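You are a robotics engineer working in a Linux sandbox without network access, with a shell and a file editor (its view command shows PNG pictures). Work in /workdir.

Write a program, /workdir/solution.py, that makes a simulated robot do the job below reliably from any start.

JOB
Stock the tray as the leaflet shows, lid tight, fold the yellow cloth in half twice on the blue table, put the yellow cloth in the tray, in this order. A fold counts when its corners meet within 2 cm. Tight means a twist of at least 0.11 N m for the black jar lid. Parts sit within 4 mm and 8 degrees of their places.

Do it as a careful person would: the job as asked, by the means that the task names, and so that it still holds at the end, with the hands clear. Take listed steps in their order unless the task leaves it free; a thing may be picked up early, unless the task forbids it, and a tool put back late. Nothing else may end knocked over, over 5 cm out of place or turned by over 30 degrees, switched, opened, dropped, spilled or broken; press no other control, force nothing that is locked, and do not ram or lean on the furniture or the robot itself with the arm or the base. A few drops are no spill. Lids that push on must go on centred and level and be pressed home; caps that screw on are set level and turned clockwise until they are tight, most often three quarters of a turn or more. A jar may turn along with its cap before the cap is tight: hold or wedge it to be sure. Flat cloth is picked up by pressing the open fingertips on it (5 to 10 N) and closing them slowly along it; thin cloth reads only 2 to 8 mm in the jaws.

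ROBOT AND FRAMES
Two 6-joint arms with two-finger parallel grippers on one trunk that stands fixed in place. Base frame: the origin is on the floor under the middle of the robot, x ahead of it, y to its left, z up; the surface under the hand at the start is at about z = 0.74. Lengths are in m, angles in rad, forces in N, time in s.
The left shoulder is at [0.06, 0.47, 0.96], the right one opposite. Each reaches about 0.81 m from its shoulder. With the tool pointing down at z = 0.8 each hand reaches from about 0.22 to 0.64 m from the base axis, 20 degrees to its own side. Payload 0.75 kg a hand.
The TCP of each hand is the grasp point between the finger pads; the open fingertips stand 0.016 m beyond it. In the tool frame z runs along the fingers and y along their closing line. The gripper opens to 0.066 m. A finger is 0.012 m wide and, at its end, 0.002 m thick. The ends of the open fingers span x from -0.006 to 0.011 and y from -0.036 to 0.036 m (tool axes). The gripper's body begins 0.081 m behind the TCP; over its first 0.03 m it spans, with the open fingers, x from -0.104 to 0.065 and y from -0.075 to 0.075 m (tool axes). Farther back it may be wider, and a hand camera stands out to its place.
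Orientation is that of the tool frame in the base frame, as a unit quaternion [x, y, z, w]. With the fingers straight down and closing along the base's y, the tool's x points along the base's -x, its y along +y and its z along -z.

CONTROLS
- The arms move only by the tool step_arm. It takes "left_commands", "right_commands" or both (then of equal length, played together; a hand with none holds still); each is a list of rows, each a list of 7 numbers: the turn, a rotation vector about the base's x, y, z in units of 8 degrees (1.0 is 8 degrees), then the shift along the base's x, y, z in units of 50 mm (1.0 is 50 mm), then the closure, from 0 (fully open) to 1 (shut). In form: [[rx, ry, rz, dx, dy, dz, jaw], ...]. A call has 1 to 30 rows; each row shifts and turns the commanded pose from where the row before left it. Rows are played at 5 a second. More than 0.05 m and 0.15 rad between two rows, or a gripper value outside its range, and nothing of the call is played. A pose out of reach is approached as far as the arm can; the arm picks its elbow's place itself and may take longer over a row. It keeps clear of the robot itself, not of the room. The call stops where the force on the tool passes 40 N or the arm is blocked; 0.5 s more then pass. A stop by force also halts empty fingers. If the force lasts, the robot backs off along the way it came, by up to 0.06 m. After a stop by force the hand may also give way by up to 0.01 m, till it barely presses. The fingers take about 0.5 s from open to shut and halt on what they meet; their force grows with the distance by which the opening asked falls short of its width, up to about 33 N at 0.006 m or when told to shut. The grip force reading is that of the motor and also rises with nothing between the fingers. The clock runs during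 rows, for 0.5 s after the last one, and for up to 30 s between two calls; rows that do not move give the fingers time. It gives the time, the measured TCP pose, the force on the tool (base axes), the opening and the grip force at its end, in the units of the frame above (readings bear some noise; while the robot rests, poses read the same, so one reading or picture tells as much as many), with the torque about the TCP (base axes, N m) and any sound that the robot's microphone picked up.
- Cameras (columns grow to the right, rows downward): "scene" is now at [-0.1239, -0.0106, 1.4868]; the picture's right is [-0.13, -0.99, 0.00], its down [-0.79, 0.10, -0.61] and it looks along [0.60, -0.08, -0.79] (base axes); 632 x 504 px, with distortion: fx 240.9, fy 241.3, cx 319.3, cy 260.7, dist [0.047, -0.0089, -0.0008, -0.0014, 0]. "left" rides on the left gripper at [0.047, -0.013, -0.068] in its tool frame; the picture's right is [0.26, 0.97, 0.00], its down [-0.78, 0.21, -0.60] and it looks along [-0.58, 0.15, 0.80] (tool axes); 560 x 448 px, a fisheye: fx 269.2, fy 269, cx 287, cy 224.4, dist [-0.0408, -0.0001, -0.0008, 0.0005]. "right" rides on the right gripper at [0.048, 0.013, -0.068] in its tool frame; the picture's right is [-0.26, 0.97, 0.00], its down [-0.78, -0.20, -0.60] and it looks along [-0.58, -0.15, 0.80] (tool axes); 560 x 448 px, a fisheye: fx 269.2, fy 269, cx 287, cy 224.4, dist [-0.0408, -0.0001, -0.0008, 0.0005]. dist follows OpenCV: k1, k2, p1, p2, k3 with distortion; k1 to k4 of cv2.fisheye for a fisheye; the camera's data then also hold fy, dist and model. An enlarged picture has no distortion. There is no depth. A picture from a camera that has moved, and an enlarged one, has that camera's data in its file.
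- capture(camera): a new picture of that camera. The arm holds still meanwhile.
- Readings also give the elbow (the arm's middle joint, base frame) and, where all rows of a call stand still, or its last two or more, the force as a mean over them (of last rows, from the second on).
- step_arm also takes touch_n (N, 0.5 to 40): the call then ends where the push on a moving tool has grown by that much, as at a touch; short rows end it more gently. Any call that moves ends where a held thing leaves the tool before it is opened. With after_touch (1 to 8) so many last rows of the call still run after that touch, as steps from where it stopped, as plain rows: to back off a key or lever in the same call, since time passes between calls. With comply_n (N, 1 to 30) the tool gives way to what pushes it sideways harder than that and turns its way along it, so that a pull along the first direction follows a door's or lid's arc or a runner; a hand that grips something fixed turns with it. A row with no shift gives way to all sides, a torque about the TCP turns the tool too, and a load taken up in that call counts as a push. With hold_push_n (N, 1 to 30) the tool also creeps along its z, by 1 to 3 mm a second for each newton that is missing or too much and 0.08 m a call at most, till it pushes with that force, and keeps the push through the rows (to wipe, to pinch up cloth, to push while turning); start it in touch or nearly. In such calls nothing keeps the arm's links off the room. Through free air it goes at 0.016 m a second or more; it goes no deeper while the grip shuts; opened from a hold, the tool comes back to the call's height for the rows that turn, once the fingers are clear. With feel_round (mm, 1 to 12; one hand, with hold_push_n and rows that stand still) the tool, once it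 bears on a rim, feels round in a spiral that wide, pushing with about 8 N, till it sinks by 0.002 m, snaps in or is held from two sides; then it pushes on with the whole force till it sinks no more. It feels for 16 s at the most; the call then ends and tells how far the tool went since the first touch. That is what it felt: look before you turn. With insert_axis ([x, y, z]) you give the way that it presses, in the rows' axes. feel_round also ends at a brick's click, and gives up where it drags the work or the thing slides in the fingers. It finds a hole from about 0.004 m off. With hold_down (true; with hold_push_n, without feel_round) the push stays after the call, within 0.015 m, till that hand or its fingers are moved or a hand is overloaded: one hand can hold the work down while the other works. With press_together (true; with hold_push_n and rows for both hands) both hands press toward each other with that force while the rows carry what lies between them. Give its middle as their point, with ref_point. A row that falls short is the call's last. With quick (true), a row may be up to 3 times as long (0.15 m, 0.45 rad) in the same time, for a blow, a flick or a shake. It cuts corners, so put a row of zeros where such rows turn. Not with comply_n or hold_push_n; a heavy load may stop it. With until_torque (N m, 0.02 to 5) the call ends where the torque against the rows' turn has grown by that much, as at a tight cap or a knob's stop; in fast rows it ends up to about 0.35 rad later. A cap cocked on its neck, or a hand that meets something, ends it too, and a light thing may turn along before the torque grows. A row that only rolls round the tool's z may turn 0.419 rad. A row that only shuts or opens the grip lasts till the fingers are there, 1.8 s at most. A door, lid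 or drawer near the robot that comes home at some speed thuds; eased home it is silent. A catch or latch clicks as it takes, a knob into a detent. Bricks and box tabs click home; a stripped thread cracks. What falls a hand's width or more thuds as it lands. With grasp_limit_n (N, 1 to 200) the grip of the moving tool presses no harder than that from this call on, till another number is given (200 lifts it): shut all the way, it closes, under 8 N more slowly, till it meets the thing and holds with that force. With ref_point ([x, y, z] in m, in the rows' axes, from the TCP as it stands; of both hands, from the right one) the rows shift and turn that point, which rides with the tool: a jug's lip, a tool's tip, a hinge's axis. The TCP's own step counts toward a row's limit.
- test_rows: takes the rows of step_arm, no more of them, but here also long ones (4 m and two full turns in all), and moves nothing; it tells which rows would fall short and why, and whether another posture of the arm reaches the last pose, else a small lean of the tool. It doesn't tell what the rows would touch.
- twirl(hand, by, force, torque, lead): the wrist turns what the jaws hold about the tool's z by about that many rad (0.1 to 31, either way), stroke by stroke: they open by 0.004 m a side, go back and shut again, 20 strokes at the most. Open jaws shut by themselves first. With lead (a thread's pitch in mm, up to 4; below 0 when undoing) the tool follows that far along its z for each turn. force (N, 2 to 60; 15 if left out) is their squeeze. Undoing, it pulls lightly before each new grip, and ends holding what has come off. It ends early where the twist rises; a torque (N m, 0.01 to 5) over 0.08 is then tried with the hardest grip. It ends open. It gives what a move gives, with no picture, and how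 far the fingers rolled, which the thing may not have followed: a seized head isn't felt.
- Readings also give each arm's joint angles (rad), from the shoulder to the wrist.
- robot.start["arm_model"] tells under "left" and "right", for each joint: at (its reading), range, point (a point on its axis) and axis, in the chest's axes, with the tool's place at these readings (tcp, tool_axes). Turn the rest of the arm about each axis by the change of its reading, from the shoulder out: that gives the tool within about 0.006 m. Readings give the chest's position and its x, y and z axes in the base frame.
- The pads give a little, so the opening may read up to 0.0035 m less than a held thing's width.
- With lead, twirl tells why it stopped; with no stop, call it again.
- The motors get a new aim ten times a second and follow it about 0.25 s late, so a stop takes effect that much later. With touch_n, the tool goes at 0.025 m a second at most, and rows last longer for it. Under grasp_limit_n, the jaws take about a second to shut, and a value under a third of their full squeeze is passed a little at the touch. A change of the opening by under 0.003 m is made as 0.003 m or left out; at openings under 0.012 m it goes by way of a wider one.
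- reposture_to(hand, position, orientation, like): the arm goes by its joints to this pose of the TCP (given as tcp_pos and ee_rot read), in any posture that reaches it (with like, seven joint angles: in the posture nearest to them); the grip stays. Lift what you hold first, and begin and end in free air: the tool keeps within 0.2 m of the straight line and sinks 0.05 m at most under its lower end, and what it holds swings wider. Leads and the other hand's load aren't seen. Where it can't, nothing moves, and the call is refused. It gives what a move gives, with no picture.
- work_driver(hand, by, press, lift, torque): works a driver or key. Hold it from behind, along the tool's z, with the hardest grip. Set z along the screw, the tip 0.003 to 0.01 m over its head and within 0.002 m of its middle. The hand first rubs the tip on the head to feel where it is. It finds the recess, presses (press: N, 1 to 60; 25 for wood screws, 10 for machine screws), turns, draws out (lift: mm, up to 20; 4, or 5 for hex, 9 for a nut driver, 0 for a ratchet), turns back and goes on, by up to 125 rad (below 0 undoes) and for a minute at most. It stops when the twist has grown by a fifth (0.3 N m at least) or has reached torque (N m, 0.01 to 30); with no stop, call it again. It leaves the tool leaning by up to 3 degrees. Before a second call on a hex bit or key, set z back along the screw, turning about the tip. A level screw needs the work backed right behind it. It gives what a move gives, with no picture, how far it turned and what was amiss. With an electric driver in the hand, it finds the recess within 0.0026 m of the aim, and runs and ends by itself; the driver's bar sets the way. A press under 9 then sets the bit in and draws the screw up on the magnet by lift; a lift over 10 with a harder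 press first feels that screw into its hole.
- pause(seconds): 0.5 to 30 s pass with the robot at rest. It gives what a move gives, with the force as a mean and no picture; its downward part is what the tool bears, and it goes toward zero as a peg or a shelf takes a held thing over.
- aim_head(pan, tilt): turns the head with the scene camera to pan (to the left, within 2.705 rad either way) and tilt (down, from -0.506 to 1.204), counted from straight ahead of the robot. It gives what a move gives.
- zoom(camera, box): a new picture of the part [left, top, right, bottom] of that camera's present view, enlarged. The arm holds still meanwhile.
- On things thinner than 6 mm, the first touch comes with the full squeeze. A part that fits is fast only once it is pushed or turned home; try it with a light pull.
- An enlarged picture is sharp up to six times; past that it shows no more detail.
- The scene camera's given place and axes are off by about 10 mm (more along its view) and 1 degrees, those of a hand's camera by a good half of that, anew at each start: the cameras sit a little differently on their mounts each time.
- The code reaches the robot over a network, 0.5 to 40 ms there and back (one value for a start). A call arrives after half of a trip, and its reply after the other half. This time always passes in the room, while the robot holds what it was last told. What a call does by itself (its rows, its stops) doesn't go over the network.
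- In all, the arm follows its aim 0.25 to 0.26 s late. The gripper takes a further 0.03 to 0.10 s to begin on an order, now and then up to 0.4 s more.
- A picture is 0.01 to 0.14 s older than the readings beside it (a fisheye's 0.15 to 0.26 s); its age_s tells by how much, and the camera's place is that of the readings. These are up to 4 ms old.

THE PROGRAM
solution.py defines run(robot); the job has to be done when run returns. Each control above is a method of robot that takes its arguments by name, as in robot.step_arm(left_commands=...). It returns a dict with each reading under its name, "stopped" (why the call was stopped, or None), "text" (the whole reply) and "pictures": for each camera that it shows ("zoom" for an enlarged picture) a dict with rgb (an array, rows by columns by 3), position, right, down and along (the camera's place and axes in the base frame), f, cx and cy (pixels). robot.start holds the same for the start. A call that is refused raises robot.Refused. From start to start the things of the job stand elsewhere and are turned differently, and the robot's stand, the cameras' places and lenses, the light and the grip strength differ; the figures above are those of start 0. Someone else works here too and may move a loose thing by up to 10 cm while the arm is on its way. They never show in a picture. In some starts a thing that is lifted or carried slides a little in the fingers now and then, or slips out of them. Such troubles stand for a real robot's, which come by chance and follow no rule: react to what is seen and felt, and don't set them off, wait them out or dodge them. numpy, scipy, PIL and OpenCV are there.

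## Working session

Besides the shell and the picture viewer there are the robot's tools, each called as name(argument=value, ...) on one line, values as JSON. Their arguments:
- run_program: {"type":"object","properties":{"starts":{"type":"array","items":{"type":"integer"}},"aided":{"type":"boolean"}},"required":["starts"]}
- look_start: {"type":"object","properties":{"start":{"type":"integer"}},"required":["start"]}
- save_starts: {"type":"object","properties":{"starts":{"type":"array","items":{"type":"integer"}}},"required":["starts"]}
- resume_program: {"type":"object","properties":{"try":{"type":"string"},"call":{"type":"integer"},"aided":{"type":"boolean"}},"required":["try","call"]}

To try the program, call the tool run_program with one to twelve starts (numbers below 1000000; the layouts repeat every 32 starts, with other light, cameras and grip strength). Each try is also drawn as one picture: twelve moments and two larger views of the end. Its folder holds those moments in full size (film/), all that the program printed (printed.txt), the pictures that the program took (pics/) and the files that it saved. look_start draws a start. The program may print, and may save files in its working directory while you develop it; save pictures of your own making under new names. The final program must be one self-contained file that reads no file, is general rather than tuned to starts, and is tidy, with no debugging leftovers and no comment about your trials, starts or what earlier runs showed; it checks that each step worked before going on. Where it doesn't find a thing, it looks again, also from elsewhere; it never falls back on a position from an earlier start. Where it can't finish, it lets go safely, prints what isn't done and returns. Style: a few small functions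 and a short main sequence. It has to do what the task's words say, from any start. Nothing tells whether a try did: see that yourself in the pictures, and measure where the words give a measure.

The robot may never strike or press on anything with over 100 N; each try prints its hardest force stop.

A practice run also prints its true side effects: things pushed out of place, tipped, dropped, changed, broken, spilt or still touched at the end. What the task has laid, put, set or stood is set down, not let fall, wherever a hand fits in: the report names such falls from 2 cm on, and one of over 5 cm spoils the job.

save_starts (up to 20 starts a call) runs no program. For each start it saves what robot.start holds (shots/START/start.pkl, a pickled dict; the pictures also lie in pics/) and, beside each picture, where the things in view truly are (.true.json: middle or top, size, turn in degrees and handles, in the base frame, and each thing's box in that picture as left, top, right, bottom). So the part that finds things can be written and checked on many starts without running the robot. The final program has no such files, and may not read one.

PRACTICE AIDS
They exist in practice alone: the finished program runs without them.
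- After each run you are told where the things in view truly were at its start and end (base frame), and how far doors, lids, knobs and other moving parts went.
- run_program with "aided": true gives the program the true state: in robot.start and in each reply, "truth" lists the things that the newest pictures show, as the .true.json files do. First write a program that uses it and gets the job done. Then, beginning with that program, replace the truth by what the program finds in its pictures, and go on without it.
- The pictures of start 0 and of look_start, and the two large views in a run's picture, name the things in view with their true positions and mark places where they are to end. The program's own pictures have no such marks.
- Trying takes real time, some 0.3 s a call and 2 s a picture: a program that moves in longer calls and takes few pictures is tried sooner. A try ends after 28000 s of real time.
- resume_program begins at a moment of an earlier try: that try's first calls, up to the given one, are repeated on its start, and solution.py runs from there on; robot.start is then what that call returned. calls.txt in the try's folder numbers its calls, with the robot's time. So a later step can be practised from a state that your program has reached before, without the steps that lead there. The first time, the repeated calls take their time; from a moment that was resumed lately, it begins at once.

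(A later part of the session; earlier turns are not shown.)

View /tmp/m.png

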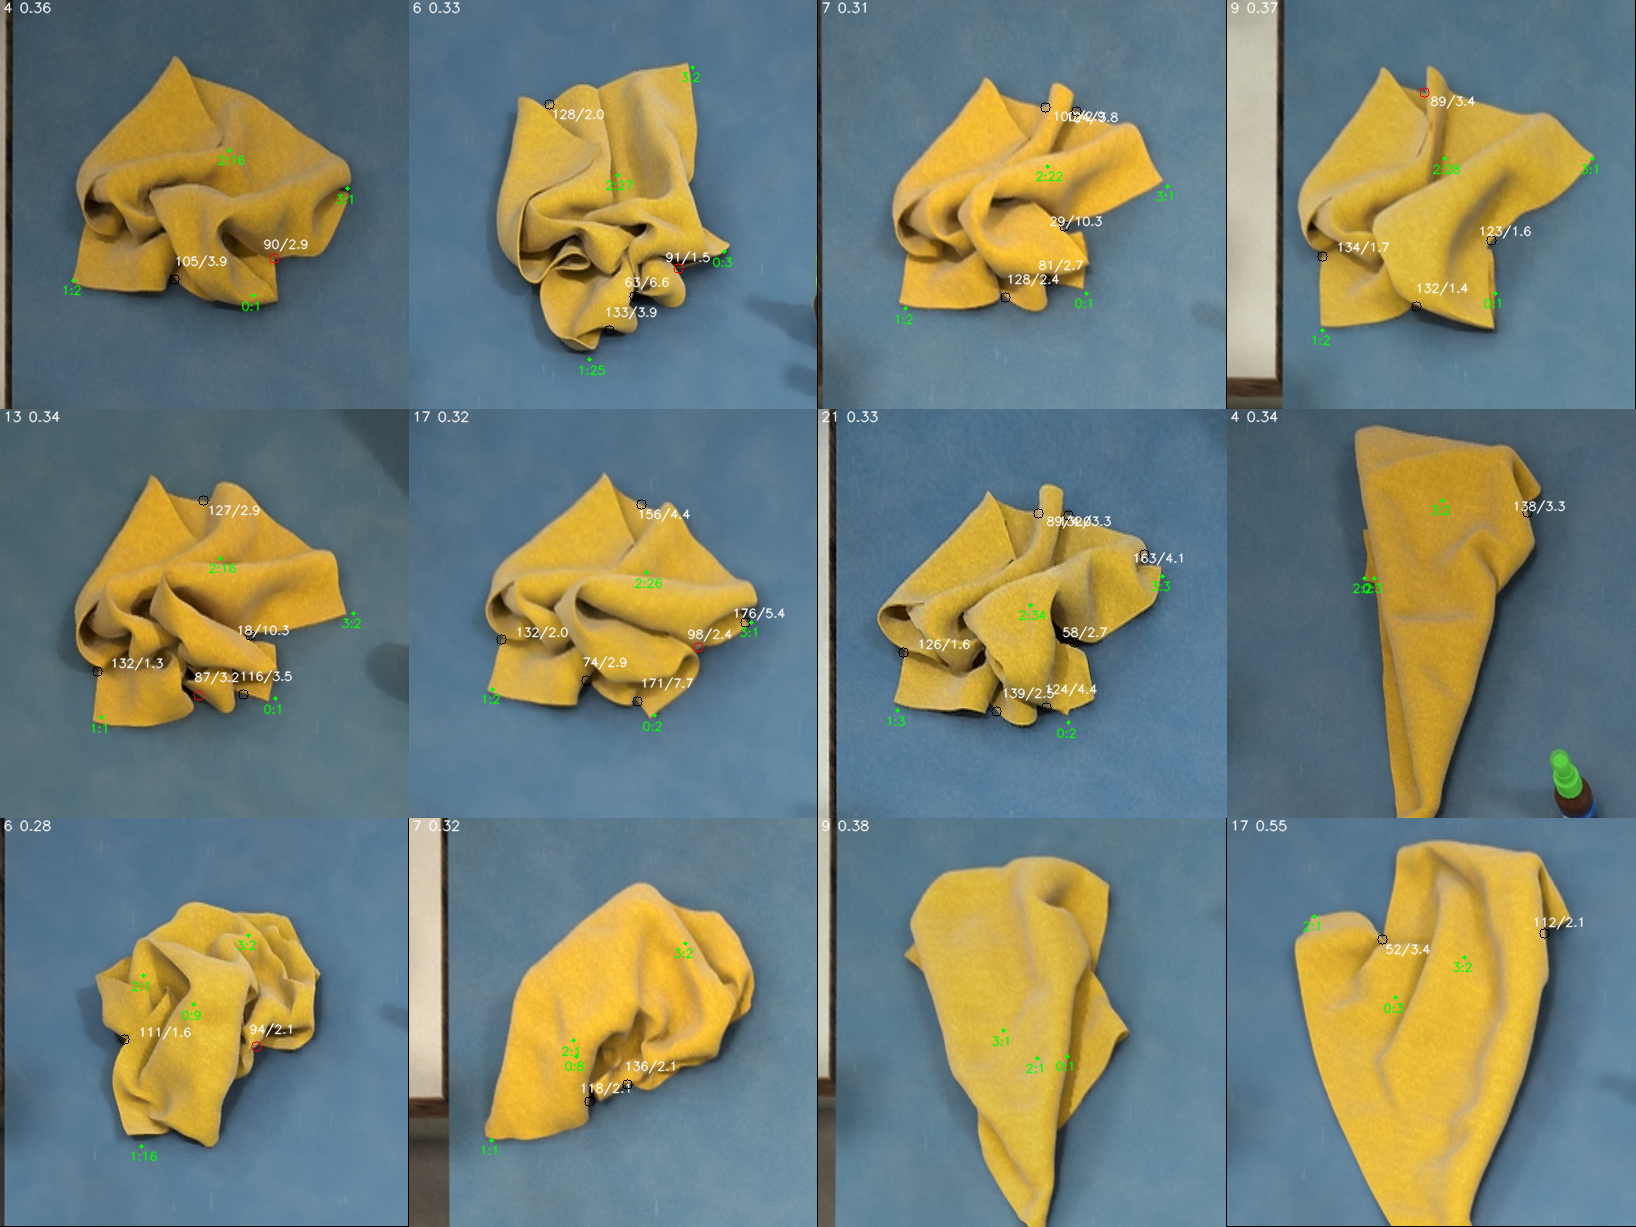

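```bash
cd /workdir && ls && wc -l src/*.py dev/*.py exp/*.py && cat build.py && cat src/10_geometry.py src/20_view.py
```

```text
build.py
dev
exp
mont.py
pics
runs
shots
solution.py
src
start0
tab.py
    91 src/10_geometry.py
   138 src/20_view.py
   239 src/30_arm.py
    80 src/40_tray.py
   147 src/50_parts.py
   194 src/60_bench.py
   214 src/70_stock.py
    52 src/80_cloth.py
    25 dev/calib1.py
    25 dev/calib2.py
    47 dev/calib3.py
    14 dev/calib4.py
    31 dev/clothview.py
    35 dev/design.py
    63 dev/edgefit.py
    19 dev/find.py
    13 dev/fric.py
    21 dev/fric2.py
    32 dev/fric3.py
    32 dev/fric4.py
    60 dev/harness.py
   125 dev/lab.py
    13 dev/plan.py
    36 dev/prof.py
    41 dev/prof2.py
    63 dev/replay.py
  1245 dev/sol.py
     5 dev/t.py
    23 dev/traygeo.py
    18 exp/cal.py
    26 exp/cloth1.py
    25 exp/stock.py
     7 exp/survey.py
  3199 total
"""joins src/*.py; `python3 build.py` gives the final program, `python3 build.py exp/x.py` a practice program"""
import sys,glob,re
text=''.join(open(f).read() for f in sorted(glob.glob('/workdir/src/*.py')))
if len(sys.argv)>1:
    text+='\n\n'+open('/workdir/dev/harness.py').read()+'\n\n'+open(sys.argv[1]).read()
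    if len(sys.argv)>2:
        import base64
        text+='\nSTATE=%r\n'%base64.b64encode(open(sys.argv[2],'rb').read()).decode()
    open('/workdir/solution.py','w').write(text)
    open('/workdir/dev/sol.py','w').write(text)
else:
    text=''.join(l for l in text.splitlines(True) if not l.rstrip().endswith('#DEV')).rstrip()+'\n'
    open('/workdir/solution.py','w').write(text)
compile(text,'solution.py','exec')
import cv2
import numpy as np
from scipy.spatial import ConvexHull, cKDTree
from scipy.spatial.transform import Rotation

TABLE = 0.74  # height of the table top; the arms are calibrated against it
UP = np.array([0.0, 0.0, 1.0])


class Trouble(Exception):
    """A step could not be done."""


# ---------------------------------------------------------------- geometry

def unit(v):
    v = np.asarray(v, float)
    return v / (np.linalg.norm(v, axis=-1, keepdims=True) + 1e-12)


def length(v):
    return np.linalg.norm(v, axis=-1)


def frame(at=(0, 0, 0), turn=(0, 0, 0)):
    """4 x 4 pose from a place and a rotation vector."""
    pose = np.eye(4)
    pose[:3, :3] = cv2.Rodrigues(np.array(turn, float))[0]
    pose[:3, 3] = at
    return pose


def turn_of(pose):
    return Rotation.from_matrix(pose[:3, :3]).as_rotvec()


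def apply(pose, points):
    return np.asarray(points, float) @ pose[:3, :3].T + pose[:3, 3]


def inv(pose):
    return np.linalg.inv(pose)


def shifted(pose, by):
    return frame(by) @ pose


def raised(pose, by):
    return shifted(pose, by * UP)


def nudged(pose, x):
    """The pose shifted by x[:3] and turned about its own origin by x[3:], in base axes."""
    return frame(pose[:3, 3] + x[:3], x[3:]) @ frame(-pose[:3, 3]) @ pose


def gap(start, end):
    """The nudge that takes start to end."""
    return np.r_[end[:3, 3] - start[:3, 3], turn_of(end @ inv(start))]


def tool(at, heading=0.0, lean=0.0):
    """Tool pose whose fingers point down, leaning by `lean` towards `heading` (degrees)."""
    return frame(at, np.radians(heading) * UP) @ frame(turn=(0, np.radians(180 - lean), 0))


def bearing(v):
    return np.degrees(np.arctan2(v[1], v[0]))


def towards(degrees):
    return np.array([np.cos(np.radians(degrees)), np.sin(np.radians(degrees)), 0.0])


def wrapped(degrees):
    return (degrees + 180) % 360 - 180


def solve(residual, x, spread, rounds=3, tolerance=np.inf):
    """Robust Gauss-Newton with a zero-mean prior; gives the solution and its information."""
    x, spread = np.array(x, float), np.asarray(spread, float)
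    for _ in range(rounds):
        r = residual(x)
        slope = np.stack([(residual(x + d) - r) / 1e-4 for d in np.diag(spread * 1e-4)], 1)
        weighted = slope.T / (1 + (r / tolerance) ** 2)
        information = weighted @ slope + np.eye(len(x))
        x -= spread * np.linalg.solve(information, weighted @ r + x / spread)
    return x, information / np.outer(spread, spread)


# ---------------------------------------------------------------- pictures

COLOURS = {"table": (90, 130, 165), "white": (190, 203, 198), "balm": (220, 240, 125), "green": (67, 135, 93),
           "lime": (95, 215, 102), "brown": (56, 53, 55), "label": (38, 87, 170), "orange": (190, 114, 67),
           "wood": (92, 61, 48), "black": (51, 55, 58), "cloth": (205, 180, 75)}


def stated_pose(picture):
    pose = frame(picture["position"])
    axes = np.array([picture["right"], picture["down"], picture["along"]]).T
    pose[:3, :3] = Rotation.from_matrix(axes).as_matrix()
    return pose


class View:
    """A picture together with the corrected pose of its camera."""

    def __init__(self, picture, correction, hand=None, width=0.0):
        self.picture, self.hand, self.width = picture, hand, width
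        self.rgb = np.asarray(picture["rgb"], np.float32)
        self.smooth = blur(self.rgb, 0.9)
        self.pose = correction @ stated_pose(picture)
        self.eye, self.maps = self.pose[:3, 3], {}

    def likeness(self, name):
        """How much each pixel looks like a colour, from 0 to 1, in the light that the blue table shows."""
        if name not in self.maps:
            blue = self.rgb[self.rgb[..., 2] > 1.3 * self.rgb[..., 0] + 10]
            light = np.median(blue, 0) / COLOURS["table"] if len(blue) > 2000 else 1
            have, want = self.smooth / light + 15, np.add(COLOURS[name], 15)
            tint = length(have / have.sum(-1, keepdims=True) - want / want.sum())
            shade = np.log(have.sum(-1) / want.sum())
            self.maps[name] = np.float32(np.exp(-(tint / 0.08) ** 2 - (shade / 0.8) ** 2))
        return self.maps[name]

    def project(self, points):
        p = self.picture
        x, y, z = np.moveaxis((np.asarray(points, float) - self.eye) @ self.pose[:3, :3], -1, 0)
        k = p.get("dist")
        if p.get("model") == "fisheye":
            r = np.hypot(x, y) + 1e-12
            angle = np.arctan2(r, z)
            scale = angle * np.polyval([k[3], k[2], k[1], k[0], 1], angle ** 2) / r
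            a, b = x * scale, y * scale
        else:
            a, b = x / np.maximum(z, 1e-3), y / np.maximum(z, 1e-3)
            if k is not None:
                r2 = np.minimum(a * a + b * b, 3.0)
                scale = np.polyval([k[4], k[1], k[0], 1], r2)
                a, b = (a * scale + 2 * k[2] * a * b + k[3] * (r2 + 2 * a * a),
                        b * scale + 2 * k[3] * a * b + k[2] * (r2 + 2 * b * b))
        return np.stack([p["cx"] + p["f"] * a, p["cy"] + p.get("fy", p["f"]) * b], -1)

    def contains(self, pixels):
        size = np.array(self.rgb.shape[1::-1])
        inside = np.all((pixels > 2) & (pixels < size - 3), axis=-1)
        if self.picture.get("model") == "fisheye":
            inside &= length(pixels - size / 2) < 0.49 * size[0]
        return inside

    def hidden(self, points):
        """Which of these points lie behind the fingers of the hand that goes with this view."""
        if self.hand is None:
            return np.zeros(np.shape(points)[:-1], bool)
        points, eye = apply(inv(self.hand), points), apply(inv(self.hand), self.eye)
        ray = unit(points - eye)[..., None, :]
        near = np.maximum(-ray @ eye - 0.075, 0.03)
        steps = np.minimum(near + np.arange(0, 0.11, 0.004), length(points - eye)[..., None])
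        return hand_distance(eye + ray * steps[..., None], self.width).min(-1) < 0.0015


def sample(image, pixels):
    """Bilinear values of an image at an array of pixel positions."""
    count = pixels[..., 0].size
    flat = np.zeros((-count % 1024 + count, 2), np.float32)
    flat[:count] = pixels.reshape(-1, 2)
    values = cv2.remap(image, flat.reshape(-1, 1024, 2), None, cv2.INTER_LINEAR, borderMode=cv2.BORDER_REPLICATE)
    return values.reshape(len(flat), -1)[:count].reshape(pixels.shape[:-1] + image.shape[2:])


def blur(image, sigma):
    return cv2.GaussianBlur(np.asarray(image, np.float32), (0, 0), sigma)


def largest(mask):
    """The largest patch of a mask, without specks and threads."""
    count, labels, stats, _ = cv2.connectedComponentsWithStats(cv2.morphologyEx(np.uint8(mask), cv2.MORPH_OPEN, np.ones((3, 3))))
    return np.uint8(labels == 1 + stats[1:, cv2.CC_STAT_AREA].argmax() if count > 1 else labels)


def plane_grid(low, high, step, z):
    xs, ys = (np.arange(a, b, step) for a, b in zip(low, high))
    return np.stack(np.meshgrid(xs, ys, [z], indexing="ij"), -1)[:, :, 0]


def edge_pixels(view, edges, pose):
    """Picture positions and inward normals of a shape's edge points."""
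    points, along, inward = edges[:3]
    at, ahead, inside = (view.project(apply(pose, points + 1e-4 * d)) for d in (0, along, inward))
    normal = unit((ahead - at)[:, ::-1] * [1, -1])
    return at, normal * np.sign(((inside - at) * normal).sum(1))[:, None]


def find_edges(view, shape, pose, reach):
    """For each edge point of the shape, the best matching picture edge within `reach` pixels."""
    edges = shape.edges(apply(inv(pose), view.eye), reach)
    at, normal = edge_pixels(view, edges, pose)
    steps = np.arange(-reach - 1, reach + 1.01, 0.5)
    strength = shape.contrast(sample(view.smooth, at[:, None] + steps[:, None] * normal[:, None]), edges, reach)
    steps = steps[1:-1]
    best = (strength * np.exp(-0.3 * (steps / reach) ** 2)).argmax(1)
    inner = np.clip(best, 1, len(steps) - 2)
    before, peak, after = (strength[np.arange(len(at)), inner + d] for d in (-1, 0, 1))
    offset = steps[inner] + 0.5 * np.clip((after - before) / np.maximum(2 * (2 * peak - before - after), 1e-3), -1, 1)
    seen = view.contains(at) & ~view.hidden(apply(pose, edges[0]))
    found = seen & (best == inner) & (peak > 4)
    targets = at + (offset - edges[3])[:, None] * normal
    return edges[0][found], targets[found], normal[found], seen.sum()


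def fit_shape(views, shape, place, spread, x=None, reaches=(8, 5, 3, 2)):
    """Fit x so that the shape at the poses place(x), one for each view, lies on the pictures' edges.

    Gives x and, for each view, the share of the shape's visible edges that match.
    """
    x = np.zeros(len(spread)) if x is None else x
    for reach in reaches:
        matches = [find_edges(view, shape, pose, reach) for view, pose in zip(views, place(x))]

        def misses(x):
            return [((view.project(apply(pose, points)) - targets) * normals).sum(1)
                    for view, pose, (points, targets, normals, _) in zip(views, place(x), matches)]

        noise = max(1.0, reach / 2)
        x = solve(lambda x: np.concatenate(misses(x)) / noise, x, spread, 3, 0.5)[0]
    return x, np.array([(np.abs(miss) < 1.2).sum() / max(match[3], 30) for miss, match in zip(misses(x), matches)])
```

```bash
cd /workdir && cat src/30_arm.py src/60_bench.py
```

```text
# ---------------------------------------------------------------- arms

OPEN = 0.066
WRIST, REACH = (0, 0, -0.2), 0.594  # the wrist in tool axes, and how far from the shoulder it may go
PINCH = np.array([0.002, 0, 0.01])  # where in tool axes the fingers take hold
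BODY = np.array([(-0.12, 0, -0.081), (0.068, 0, -0.058), (0, 0.078, -0.08), (0, -0.078, -0.08)])  # its corners
JOINTS = [0, 1, 3, 4, 5, 6]
SLACK = np.array([1.5, 13, 5, 2, 2.5, 1.5]) * 1e-3  # how far friction lets each joint trail its aim (rad)
# spread of an arm's errors: joint zeros, place and turn of its base, place and turn of its camera
ARM_SPREAD = np.r_[0.03, 0.02, 0.02, 0.08, 0.04, 0.05, [0.004] * 3, [0.01] * 3, [0.006] * 3, [0.008] * 3]


def hand_distance(points, width):
    """Rough distance of points (tool axes) from a gripper that is open by `width`."""
    x, y, z = np.moveaxis(points, -1, 0)
    y, back = np.abs(y), 0.016 - z
    out = y - width / 2

    def box(x0, x1, half, z0, z1):
        return np.max([x0 - x, x - x1, y - half, z0 - z, z - z1], 0)

    fingers = np.max([-back, back - 0.1, -out, 0.9 * (out - np.minimum(0.003 + 0.48 * back, 0.04)),
                      -x - 0.006 - 0.2 * back, 0.9 * (x - np.minimum(0.007 + 0.45 * back, 0.035))], 0)
    return np.min([fingers, box(-0.035, 0.04, 0.078, -0.25, -0.08), box(0.035, 0.068, 0.028, -0.1, -0.058),
                   box(-0.12, 0, 0.026, -0.15, -0.081)], 0)


class Arm:
    """One arm: its calibrated kinematics and its moves. All poses are true poses, not readings."""

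    def __init__(self, robot, side):
        self.robot, self.side = robot, side
        model = robot.start["arm_model"][side]
        chest = np.array(robot.start["chest position"])
        self.zero = np.array(model["at"])[JOINTS]
        self.pivots = np.array(model["point"])[JOINTS] + chest
        self.axes = unit(np.array(model["axis"])[JOINTS])
        self.home = frame(model["tcp"] + chest, Rotation.from_matrix(np.array(model["tool_axes"]).T).as_rotvec())
        self.shoulder = self.pivots[1]
        self.sign = np.sign(self.shoulder[1])
        self.limits = np.array(model["range"])[JOINTS] + [0.04, -0.04]
        self.limits[2, 0] = 0.6  # never quite stretched out
        self.error = np.zeros(len(ARM_SPREAD))
        self.camera = inv(self.read_pose(robot.start)) @ stated_pose(robot.start["pictures"][side])
        self.reply, self.closure, self.drive = robot.start, 0.0, np.zeros(6)

    def read_pose(self, reply):
        return frame(reply[self.side + "_tcp_pos"], Rotation.from_quat(reply[self.side + "_ee_rot"]).as_rotvec())

    def chain(self, q):
        """Nominal tool pose and Jacobian at the joint angles q."""
        pose, pivots, axes = np.eye(4), [], []
        for pivot, axis, angle in zip(self.pivots, self.axes, q - self.zero):
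            pivots.append(apply(pose, pivot))
            axes.append(pose[:3, :3] @ axis)
            link = frame(turn=axis * angle)
            link[:3, 3] = pivot - link[:3, :3] @ pivot
            pose = pose @ link
        pose = pose @ self.home
        return pose, np.vstack([np.cross(axes, pose[:3, 3] - np.array(pivots)).T, np.transpose(axes)])

    def base(self, error):
        return frame(self.shoulder + error[6:9], error[9:12]) @ frame(-self.shoulder)

    def correction(self, q, error):
        """What turns a pose read at the joint angles q into the true one."""
        return self.base(error) @ self.chain(q + error[:6])[0] @ inv(self.chain(q)[0])

    def camera_correction(self, q, error):
        read = self.chain(q)[0]
        mount = nudged(self.camera, error[12:]) @ inv(self.camera)
        return self.correction(q, error) @ read @ mount @ inv(read)

    @property
    def q(self):
        return np.array(self.reply[self.side + "_joint angles"])[JOINTS]

    @property
    def pose(self):
        return self.correction(self.q, self.error) @ self.read_pose(self.reply)

    @property
    def width(self):
        return self.reply[self.side + "_grip_width"]

    @property
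    def force(self):
        return np.array(self.reply[self.side + "_ft_force"])

    def pose_at(self, q):
        return self.base(self.error) @ self.chain(q + self.error[:6])[0]

    def joints_for(self, pose, q=None):
        """Joint readings at which the tool has this pose, searched from q, and whether it gets there."""
        pose = inv(self.base(self.error)) @ pose
        if q is None:
            wrist, sense = apply(pose, WRIST) - self.shoulder, self.axes[0, 2]
            elbow = 0.2 + 2 * np.arccos(min(length(wrist) / 0.606, 0.99))
            shoulder = 1.47 - elbow / 2 - np.arcsin(wrist[2] / length(wrist))
            q = np.array([np.radians(bearing(wrist)) * sense, shoulder, elbow, 0, 0, 0])
            q[3:] = Rotation.from_rotvec(turn_of(inv(self.chain(q)[0]) @ pose)).as_euler("ZYZ") * [sense, 1, sense]
        else:
            q = q + self.error[:6]
        for _ in range(20):
            now, jacobian = self.chain(q)
            miss = gap(now, pose)
            if length(miss) < 1e-5:
                break
            step = np.linalg.solve(jacobian.T @ jacobian + 1e-5 * np.eye(6), jacobian.T @ miss)
            q = q + step * min(1, 0.4 / np.abs(step).max())
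        return q - self.error[:6], length(miss) < 1e-3

    def stretch(self, pose):
        return length(apply(pose, WRIST) - self.shoulder)

    def strain(self, pose):
        """How awkward this pose is for the arm: 0 at ease, infinite out of reach."""
        if not 0.22 < self.stretch(pose) < REACH:
            return np.inf
        q, found = self.joints_for(pose)
        if not found or q[4] < 0.25 or np.any(q < self.limits[:, 0]) or np.any(q > self.limits[:, 1]):
            return np.inf
        return max(self.stretch(pose) - 0.55, 0) * 25 + max(0.6 - q[4], 0) * 3 + (q[3] / 2) ** 2 + (q[5] / 2.5) ** 2

    def within_reach(self, pose):
        out = apply(pose, WRIST) - self.shoulder
        level = length(out[:2])
        return shifted(pose, -np.r_[out[:2], 0] / level * max(level - np.sqrt((REACH - 0.002) ** 2 - out[2] ** 2), 0))

    def swing(self, start, end):
        """Poses on the way from start to end when the joints turn evenly."""
        a, b = self.joints_for(start, self.q)[0], self.joints_for(end)[0]
        way = gap(start, end)
        count = int(max(length(way[:3]) / 0.04, np.abs(b - a).max() / 0.13, length(way[3:]) / 0.13)) + 1
        return [self.pose_at(a + (b - a) * k / count) for k in range(count + 1)]

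    def call(self, control, **arguments):
        self.reply = getattr(self.robot, control)(**arguments)
        return self.reply

    def aim(self, q):
        """The commanded pose that holds the joints at q against sag and friction."""
        sag = np.array([0, -0.012 - 0.016 * np.sin(q[1] + 0.2), -0.01, 0, 0.002, 0])
        return self.chain(q + sag + SLACK * self.drive)[0]

    def rows(self, poses, counts):
        """Rows that take the tool through these poses, with so many rows for each."""
        true, q, rows = self.pose, self.joints_for(self.pose, self.q)[0], []
        aim = self.aim(q)
        for pose, count in zip(poses, counts):
            for k in range(1, count + 1):
                before, q = q, self.joints_for(nudged(true, gap(true, pose) * k / count), q)[0]
                self.drive = np.where(np.abs(q - before) > 0.001, np.sign(q - before), self.drive)
                step, aim = gap(aim, self.aim(q)), self.aim(q)
                parts = int(max(length(step[:3]) / 0.049, length(step[3:]) / 0.145)) + 1
                rows += [np.r_[step[3:] / np.radians(8), step[:3] / 0.05] / parts] * parts
            true = pose
        return [[*map(float, row), self.closure] for row in rows]

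    def counts(self, poses, speed):
        """How many rows each leg through the poses takes at this speed."""
        ways = [gap(start, end) for start, end in zip([self.pose, *poses], poses)]
        return [int(max(length(way[:3]) * 5, length(way[3:]) * 1.6) / speed) + 1 for way in ways]

    def play(self, rows, **options):
        for i in range(0, len(rows), 30):
            if self.call("step_arm", **{self.side + "_commands": rows[i:i + 30]}, **options)["stopped"]:
                break
        return self.reply["stopped"]

    def rest(self, count=1):
        return [[0.0] * 6 + [self.closure]] * count

    def move(self, *poses, speed=0.2, **options):
        """Go through the poses in straight lines; gives why the move was stopped, if it was."""
        stopped = self.play(self.rows(poses, self.counts(poses, speed)), **options)
        trace("move", self.side, np.round(poses[-1][:3, 3], 4), np.round(gap(poses[-1], self.pose) * ([1e3] * 3 + [57] * 3), 1), self.force, self.width, stopped or "")  #DEV
        return stopped

    def lower(self, pose):
        """Go down to the pose in shrinking steps that correct sideways; gives whether nothing halted the hand."""
        stalls = 0
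        while (height := self.pose[2, 3] - pose[2, 3]) > 0.0012 and stalls < 3:
            down = min(height, max(height / 2, 0.004), 0.015)
            stopped = self.move(raised(pose, height - down), speed=0.08)
            stalls = 3 if stopped else (stalls + 1) * (self.pose[2, 3] - pose[2, 3] > height - 0.3 * down)
        return height < 0.004

    def downward(self):
        """True down, in the axes of the rows."""
        step = gap(self.chain(self.q)[0], self.chain(self.joints_for(raised(self.pose, -0.005), self.q)[0])[0])
        return unit(step[:3]).tolist()

    def press(self, force, rows=None, **options):
        """Bear down with this force, at rest or through the rows."""
        stopped = self.play(rows or self.rest(5), hold_push_n=force, insert_axis=self.downward(), **options)
        trace("press", self.side, np.round(self.pose[:3, 3], 4), self.force, self.reply[self.side + "_ft_torque"], self.width, (stopped or "")[:70])  #DEV
        self.drive[1] = 1
        return stopped

    def ease(self):
        """Take the push away again, without lifting."""
        for _ in range(4):
            if self.force[2] > 5:
                self.play([[0.0] * 3 + [-way * min(self.force[2] - 2, 15) / 50 for way in self.downward()] + [self.closure]])

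    def grip(self, width, wait=4, **options):
        self.closure = float(np.clip(1 - width / OPEN, 0, 1))
        self.play(self.rest(wait), **options)
        return self.width

    def look(self, box=None):
        self.play(self.rest())
        q = self.q
        if box is None:
            picture = self.robot.capture(camera=self.side)["pictures"][self.side]
        else:
            picture = self.robot.zoom(camera=self.side, box=box)["pictures"]["zoom"]
        view = View(picture, self.camera_correction(q, self.error), self.pose, self.width)
        view.q = q
        return view


def together(paths, speed=0.2):
    """Take both hands through their poses at once; `paths` gives equally many for each arm."""
    counts = np.max([arm.counts(poses, speed) for arm, poses in paths.items()], 0)
    rows = {arm: arm.rows(poses, counts) for arm, poses in paths.items()}
    most = max(map(len, rows.values()))
    for i in range(0, most, 30):
        reply = next(iter(paths)).robot.step_arm(**{
            arm.side + "_commands": (rows[arm] + arm.rest(most))[i:min(i + 30, most)] for arm in paths})
        for arm in paths:
            arm.reply = reply
        if reply["stopped"]:
            break
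    for arm, poses in paths.items(): trace("move2", arm.side, np.round(poses[-1][:3, 3], 4), np.round(gap(poses[-1], arm.pose) * ([1e3] * 3 + [57] * 3), 1), arm.force, arm.width, reply["stopped"] or "")  #DEV
    return reply["stopped"]


# ---------------------------------------------------------------- the bench: calibration and map

LEAFLET_UP = np.array([0.55, 0, 1])  # the slope of the leaflet's face


def looking(wrist, target, heading):
    """Tool pose with the wrist at a given place and the hand camera turned to the target."""
    pose = tool(wrist, heading)
    for _ in range(3):
        have, want = pose[:3, :3] @ unit((-0.35, 0, 0.94)), unit(target - apply(pose, (0.047, 0, 0.132)))
        pose = nudged(pose, np.r_[0, 0, 0, np.cross(have, want)])
    return pose @ frame((0, 0, 0.2))


class Bench:
    """The robot at its table: both arms, the head camera and the tray, in one calibrated frame."""

    # wrist places and headings from which each hand camera looks at the tray to calibrate its arm
    SIGHTS = {"right": [((0.23, -0.40, 1.12), 10), ((0.23, -0.16, 1.04), 10), ((0.23, -0.16, 1.04), 90),
                        ((0.50, -0.18, 1.06), 90), ((0.50, -0.18, 1.11), -60), ((0.51, -0.40, 1.06), -30)],
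              "left": [((0.30, 0.20, 1.14), 10), ((0.21, -0.05, 1.06), 10), ((0.21, -0.06, 1.02), -95),
                       ((0.39, 0.02, 1.06), -125), ((0.46, 0.10, 1.06), 10), ((0.48, 0.20, 1.06), -40)]}

    def __init__(self, robot):
        self.robot = robot
        self.left, self.right = self.arms = Arm(robot, "left"), Arm(robot, "right")
        self.head, self.correction, self.tray = None, np.eye(4), None
        self.bounds, self.leaflet, self.heap = None, None, np.zeros((0, 3))
        self.parts = make_parts()
        self.loose = list(self.parts)

    def park(self, *arms):
        """Take the hands up and aside, out of the head camera's way."""
        for arm in arms or self.arms:
            home = tool((0.3, 0.45 * arm.sign, 1.06))
            if length(gap(arm.pose, home)) > 0.05:
                arm.move(raised(arm.pose, max(TABLE + 0.17 - arm.pose[2, 3], 0)), home, speed=0.24)

    def look(self, centre=None, radius=0.1):
        """A head picture: the whole view, or enlarged to a ball of this radius."""
        if centre is None:
            self.head = self.robot.capture(camera="scene")["pictures"]["scene"]
            return View(self.head, self.correction)
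        whole = View(self.head, self.correction)
        size = np.array(whole.rgb.shape[1::-1])
        depth = (centre - whole.eye) @ whole.pose[:3, 2]
        half = size * np.clip(self.head["f"] * radius / depth / size[1], 1 / 14, 0.49)
        middle = np.clip(whole.project(centre), half, size - half)
        box = [int(round(v)) for v in np.r_[middle - half, middle + half]]
        return View(self.robot.zoom(camera="scene", box=box)["pictures"]["zoom"], self.correction)

    def find_tray(self):
        """Find the tray, and by it the true pose of the head camera over the table."""
        for pan, tilt in ((0.0, 0.88), (-0.35, 0.8), (0.35, 0.95)):
            self.robot.aim_head(pan=pan, tilt=tilt)
            self.tray = Tray(rough_tray(self.look()))
            view = self.look(self.tray.pose[:3, 3], 0.19)
            x, share = fit_shape([view], self.tray, lambda x: [view.pose @ inv(nudged(view.pose, x)) @ self.tray.pose],
                                 [0.03] * 6, reaches=(24, 12, 8, 5, 3, 2))
            trace("head", np.round(x * ([1e3] * 3 + [57] * 3), 1), share)  #DEV
            if share[0] > 0.5:
                self.correction = nudged(view.pose, x) @ inv(view.pose)
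                return
        raise Trouble("the tray was not found")

    def track_tray(self):
        """Follow the tray if it has been moved; gives the picture of it."""
        for attempt in range(2):
            start = rough_tray(self.look()) if attempt else self.tray.pose
            view = self.look(start[:3, 3], 0.19)
            x, share = fit_shape([view], self.tray, lambda x: [nudged(start, np.r_[x[:2], 0, 0, 0, x[2]])],
                                 [0.02, 0.02, 0.05], reaches=(12, 8, 5, 3, 2))
            move = nudged(start, np.r_[x[:2], 0, 0, 0, x[2]]) @ inv(self.tray.pose)
            trace("tray", share, np.round(x * 1000, 1))  #DEV
            if share[0] > 0.45:
                if length(apply(move, self.tray.hole("stick")) - self.tray.hole("stick")) > 0.002:
                    for thing in [self.tray] + [part for part in self.parts if part not in self.loose]:
                        thing.pose = move @ thing.pose
                break
        return view

    def calibrate(self):
        """Fit the arms' errors and the tray's place to hand pictures of the tray."""
        views, first = [], self.tray.pose
        for arm in self.arms:
            for wrist, heading in self.SIGHTS[arm.side]:
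                arm.move(looking(wrist, apply(first, (0.03, 0, 0.02)), heading), speed=0.24)
                views.append((arm, arm.look()))
            self.park(arm)
        self.fit(views)

    def fit(self, views):
        first = self.tray.pose

        def parts(x):
            return {self.left: x[:18], self.right: x[18:36]}, nudged(first, np.r_[x[36:38], 0, 0, 0, x[38]])

        def place(x):
            errors, tray = parts(x)
            return [inv(arm.camera_correction(view.q, errors[arm])) @ tray for arm, view in views]

        x, shares = fit_shape([view for _, view in views], self.tray, place, np.r_[ARM_SPREAD, ARM_SPREAD, 0.02, 0.02, 0.03],
                              reaches=(45, 30, 20, 12, 8, 5, 3, 2))
        errors, self.tray.pose = parts(x)
        self.left.error, self.right.error = errors[self.left], errors[self.right]
        self.correction = self.tray.pose @ inv(first) @ self.correction
        trace("calibrated", np.round(shares, 2), self.tray.pose[:3, 3], np.degrees(turn_of(self.tray.pose)))  #DEV
        for arm in self.arms: trace(arm.side, np.round(np.degrees(arm.error[:6]), 2), np.round(arm.error[6:] * 1000, 1))  #DEV
        if np.median(shares.reshape(2, -1), 1).min() < 0.55:
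            raise Trouble("the hand cameras could not make out the tray")

    def map_table(self):
        """Find the blue table's bounds and the face of the leaflet that stands on it."""
        view, grid = self.look(), plane_grid((0.1, -0.8), (1.1, 0.8), 0.005, TABLE)
        pixels = view.project(grid)
        blue = (sample(view.likeness("table"), pixels) > 0.3) & view.contains(pixels)
        self.bounds = ConvexHull(grid[largest(blue) > 0][:, :2]).equations
        view = self.look(apply(self.tray.pose, (0.2, 0.2, 0.05)), 0.25)
        places = plane_grid(*apply(self.tray.pose, [(0.1, 0, 0), (0.3, 0.5, 0)])[:, :2], 0.005, TABLE).reshape(-1, 3)
        white, along = view.likeness("white"), np.linspace(0.01, 0.1, 8)[:, None]
        face = np.r_[along * (0, -2, 0) + 0.006 * LEAFLET_UP, along * LEAFLET_UP + (0, -0.006, 0)]
        beside = np.r_[along * (0, -2, 0) - (0.008, 0, 0), along * LEAFLET_UP + (0, 0.008, 0)]
        best = (-np.inf, None)
        for turn in (frame(turn=np.radians(yaw) * UP) for yaw in range(-12, 13, 2)):
            on, off = (sample(white, view.project(places[:, None] + apply(turn, p))).mean(1) for p in (face, beside))
            best = max(best, ((on - off).max(), shifted(turn, places[(on - off).argmax()])), key=lambda b: b[0])
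        trace("leaflet", best[0], best[1][:3, 3], np.degrees(turn_of(best[1])[2]))  #DEV
        self.leaflet = apply(best[1], [(0, -y, 0) + z * LEAFLET_UP for y in np.linspace(0, 0.42, 29)
                                       for z in np.linspace(0, 0.265, 20)])

    def on_table(self, points, margin=0.0):
        return (np.asarray(points)[..., :2] @ self.bounds[:, :2].T + self.bounds[:, 2]).max(-1) < -margin

    def table_places(self, step, margin=0.0):
        """Places on the table that the tray and the leaflet leave free."""
        places = plane_grid((0.15, -0.6), (0.85, 0.7), step, TABLE).reshape(-1, 3)
        places = places[self.on_table(places, margin) & ~self.tray.covers(places, margin)]
        return places[cKDTree(self.leaflet[:, :2]).query(places[:, :2])[0] > 0.012 + margin]

    def overlook(self):
        """Pictures of the table and the tray, the head's first, each with the places to search in it."""
        self.park()
        tray_view = self.track_tray()
        on_table, on_tray = self.table_places(0.004, 0.004), self.tray.surface(0.004)
        yield self.look(apply(self.tray.pose, (0.05, 0.33, 0.02)), 0.36), on_table
        yield tray_view, on_tray[on_tray[:, 2] < TABLE + 0.01]
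        yield tray_view, on_tray[on_tray[:, 2] > TABLE + 0.01]
        for arm, y in ((self.left, 0.4), (self.right, 0.15), (self.left, 0.2)):
            target = apply(self.tray.pose, (0, y, 0))
            self.travel(arm, looking(target + 0.38 * UP + 0.12 * unit(arm.shoulder - target), target,
                                     bearing(target - arm.shoulder)))
            view = arm.look()
            self.park(arm)
            yield view, on_table

    def survey(self, wanted):
        """Map the cloth and the loose parts anew, looking from elsewhere too until the wanted part is found."""
        for i, (view, places) in enumerate(self.overlook()):
            if i == 0:
                grid = plane_grid((0.15, -0.6), (0.85, 0.7), 0.01, TABLE + 0.01)
                cloth = (sample(view.likeness("cloth"), view.project(grid)) > 0.3) & self.on_table(grid)
                depth = cv2.distanceTransform(largest(cloth & ~self.tray.covers(grid, 0.03)), cv2.DIST_L2, 3)
                self.heap = (grid + np.minimum(0.012 * depth, 0.055)[..., None] * UP)[depth > 0]
            for part in self.loose if i == 0 else [wanted]:
                pose = part.search(view, places)
                part.pose = part.pose if pose is None and part is not wanted else pose
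            if wanted.pose is not None:
                return
        raise Trouble(f"the {wanted.name} was not found")

    def obstacles(self, but=None):
        parts = [apply(part.pose, part.surface()[0]) for part in self.parts if part is not but and part.pose is not None]
        return np.concatenate([self.tray.surface(), self.leaflet, self.heap, *parts])

    def travel(self, arm, goal, load=None):
        """Go to the goal over whatever is in the way. `load` is a carried part and its pose in the tool."""
        things = self.obstacles(load and load[0])
        tree = cKDTree(things)
        carried = apply(load[1], load[0].surface(0.01)[0]) if load else np.zeros((1, 3))
        start, level = arm.pose, max(arm.pose[2, 3], goal[2, 3])
        for lift in np.arange(0, 0.25, 0.02):
            ends = [arm.within_reach(raised(pose, level + lift - pose[2, 3])) for pose in (start, goal)]
            way = arm.swing(*ends)
            if all(clearance(pose, arm.width, things) > 0.015 and tree.query(apply(pose, carried))[0].min() > 0.018
                   and pose[2, 3] > level - 0.02 for pose in way):
                break
        return arm.move(*way, goal, speed=0.24)


def clearance(pose, width, things):
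    """How far the hand is from these points, and its body from the table."""
    return min(hand_distance(apply(inv(pose), things), width).min(), apply(pose, BODY)[:, 2].min() - TABLE - 0.008)
```

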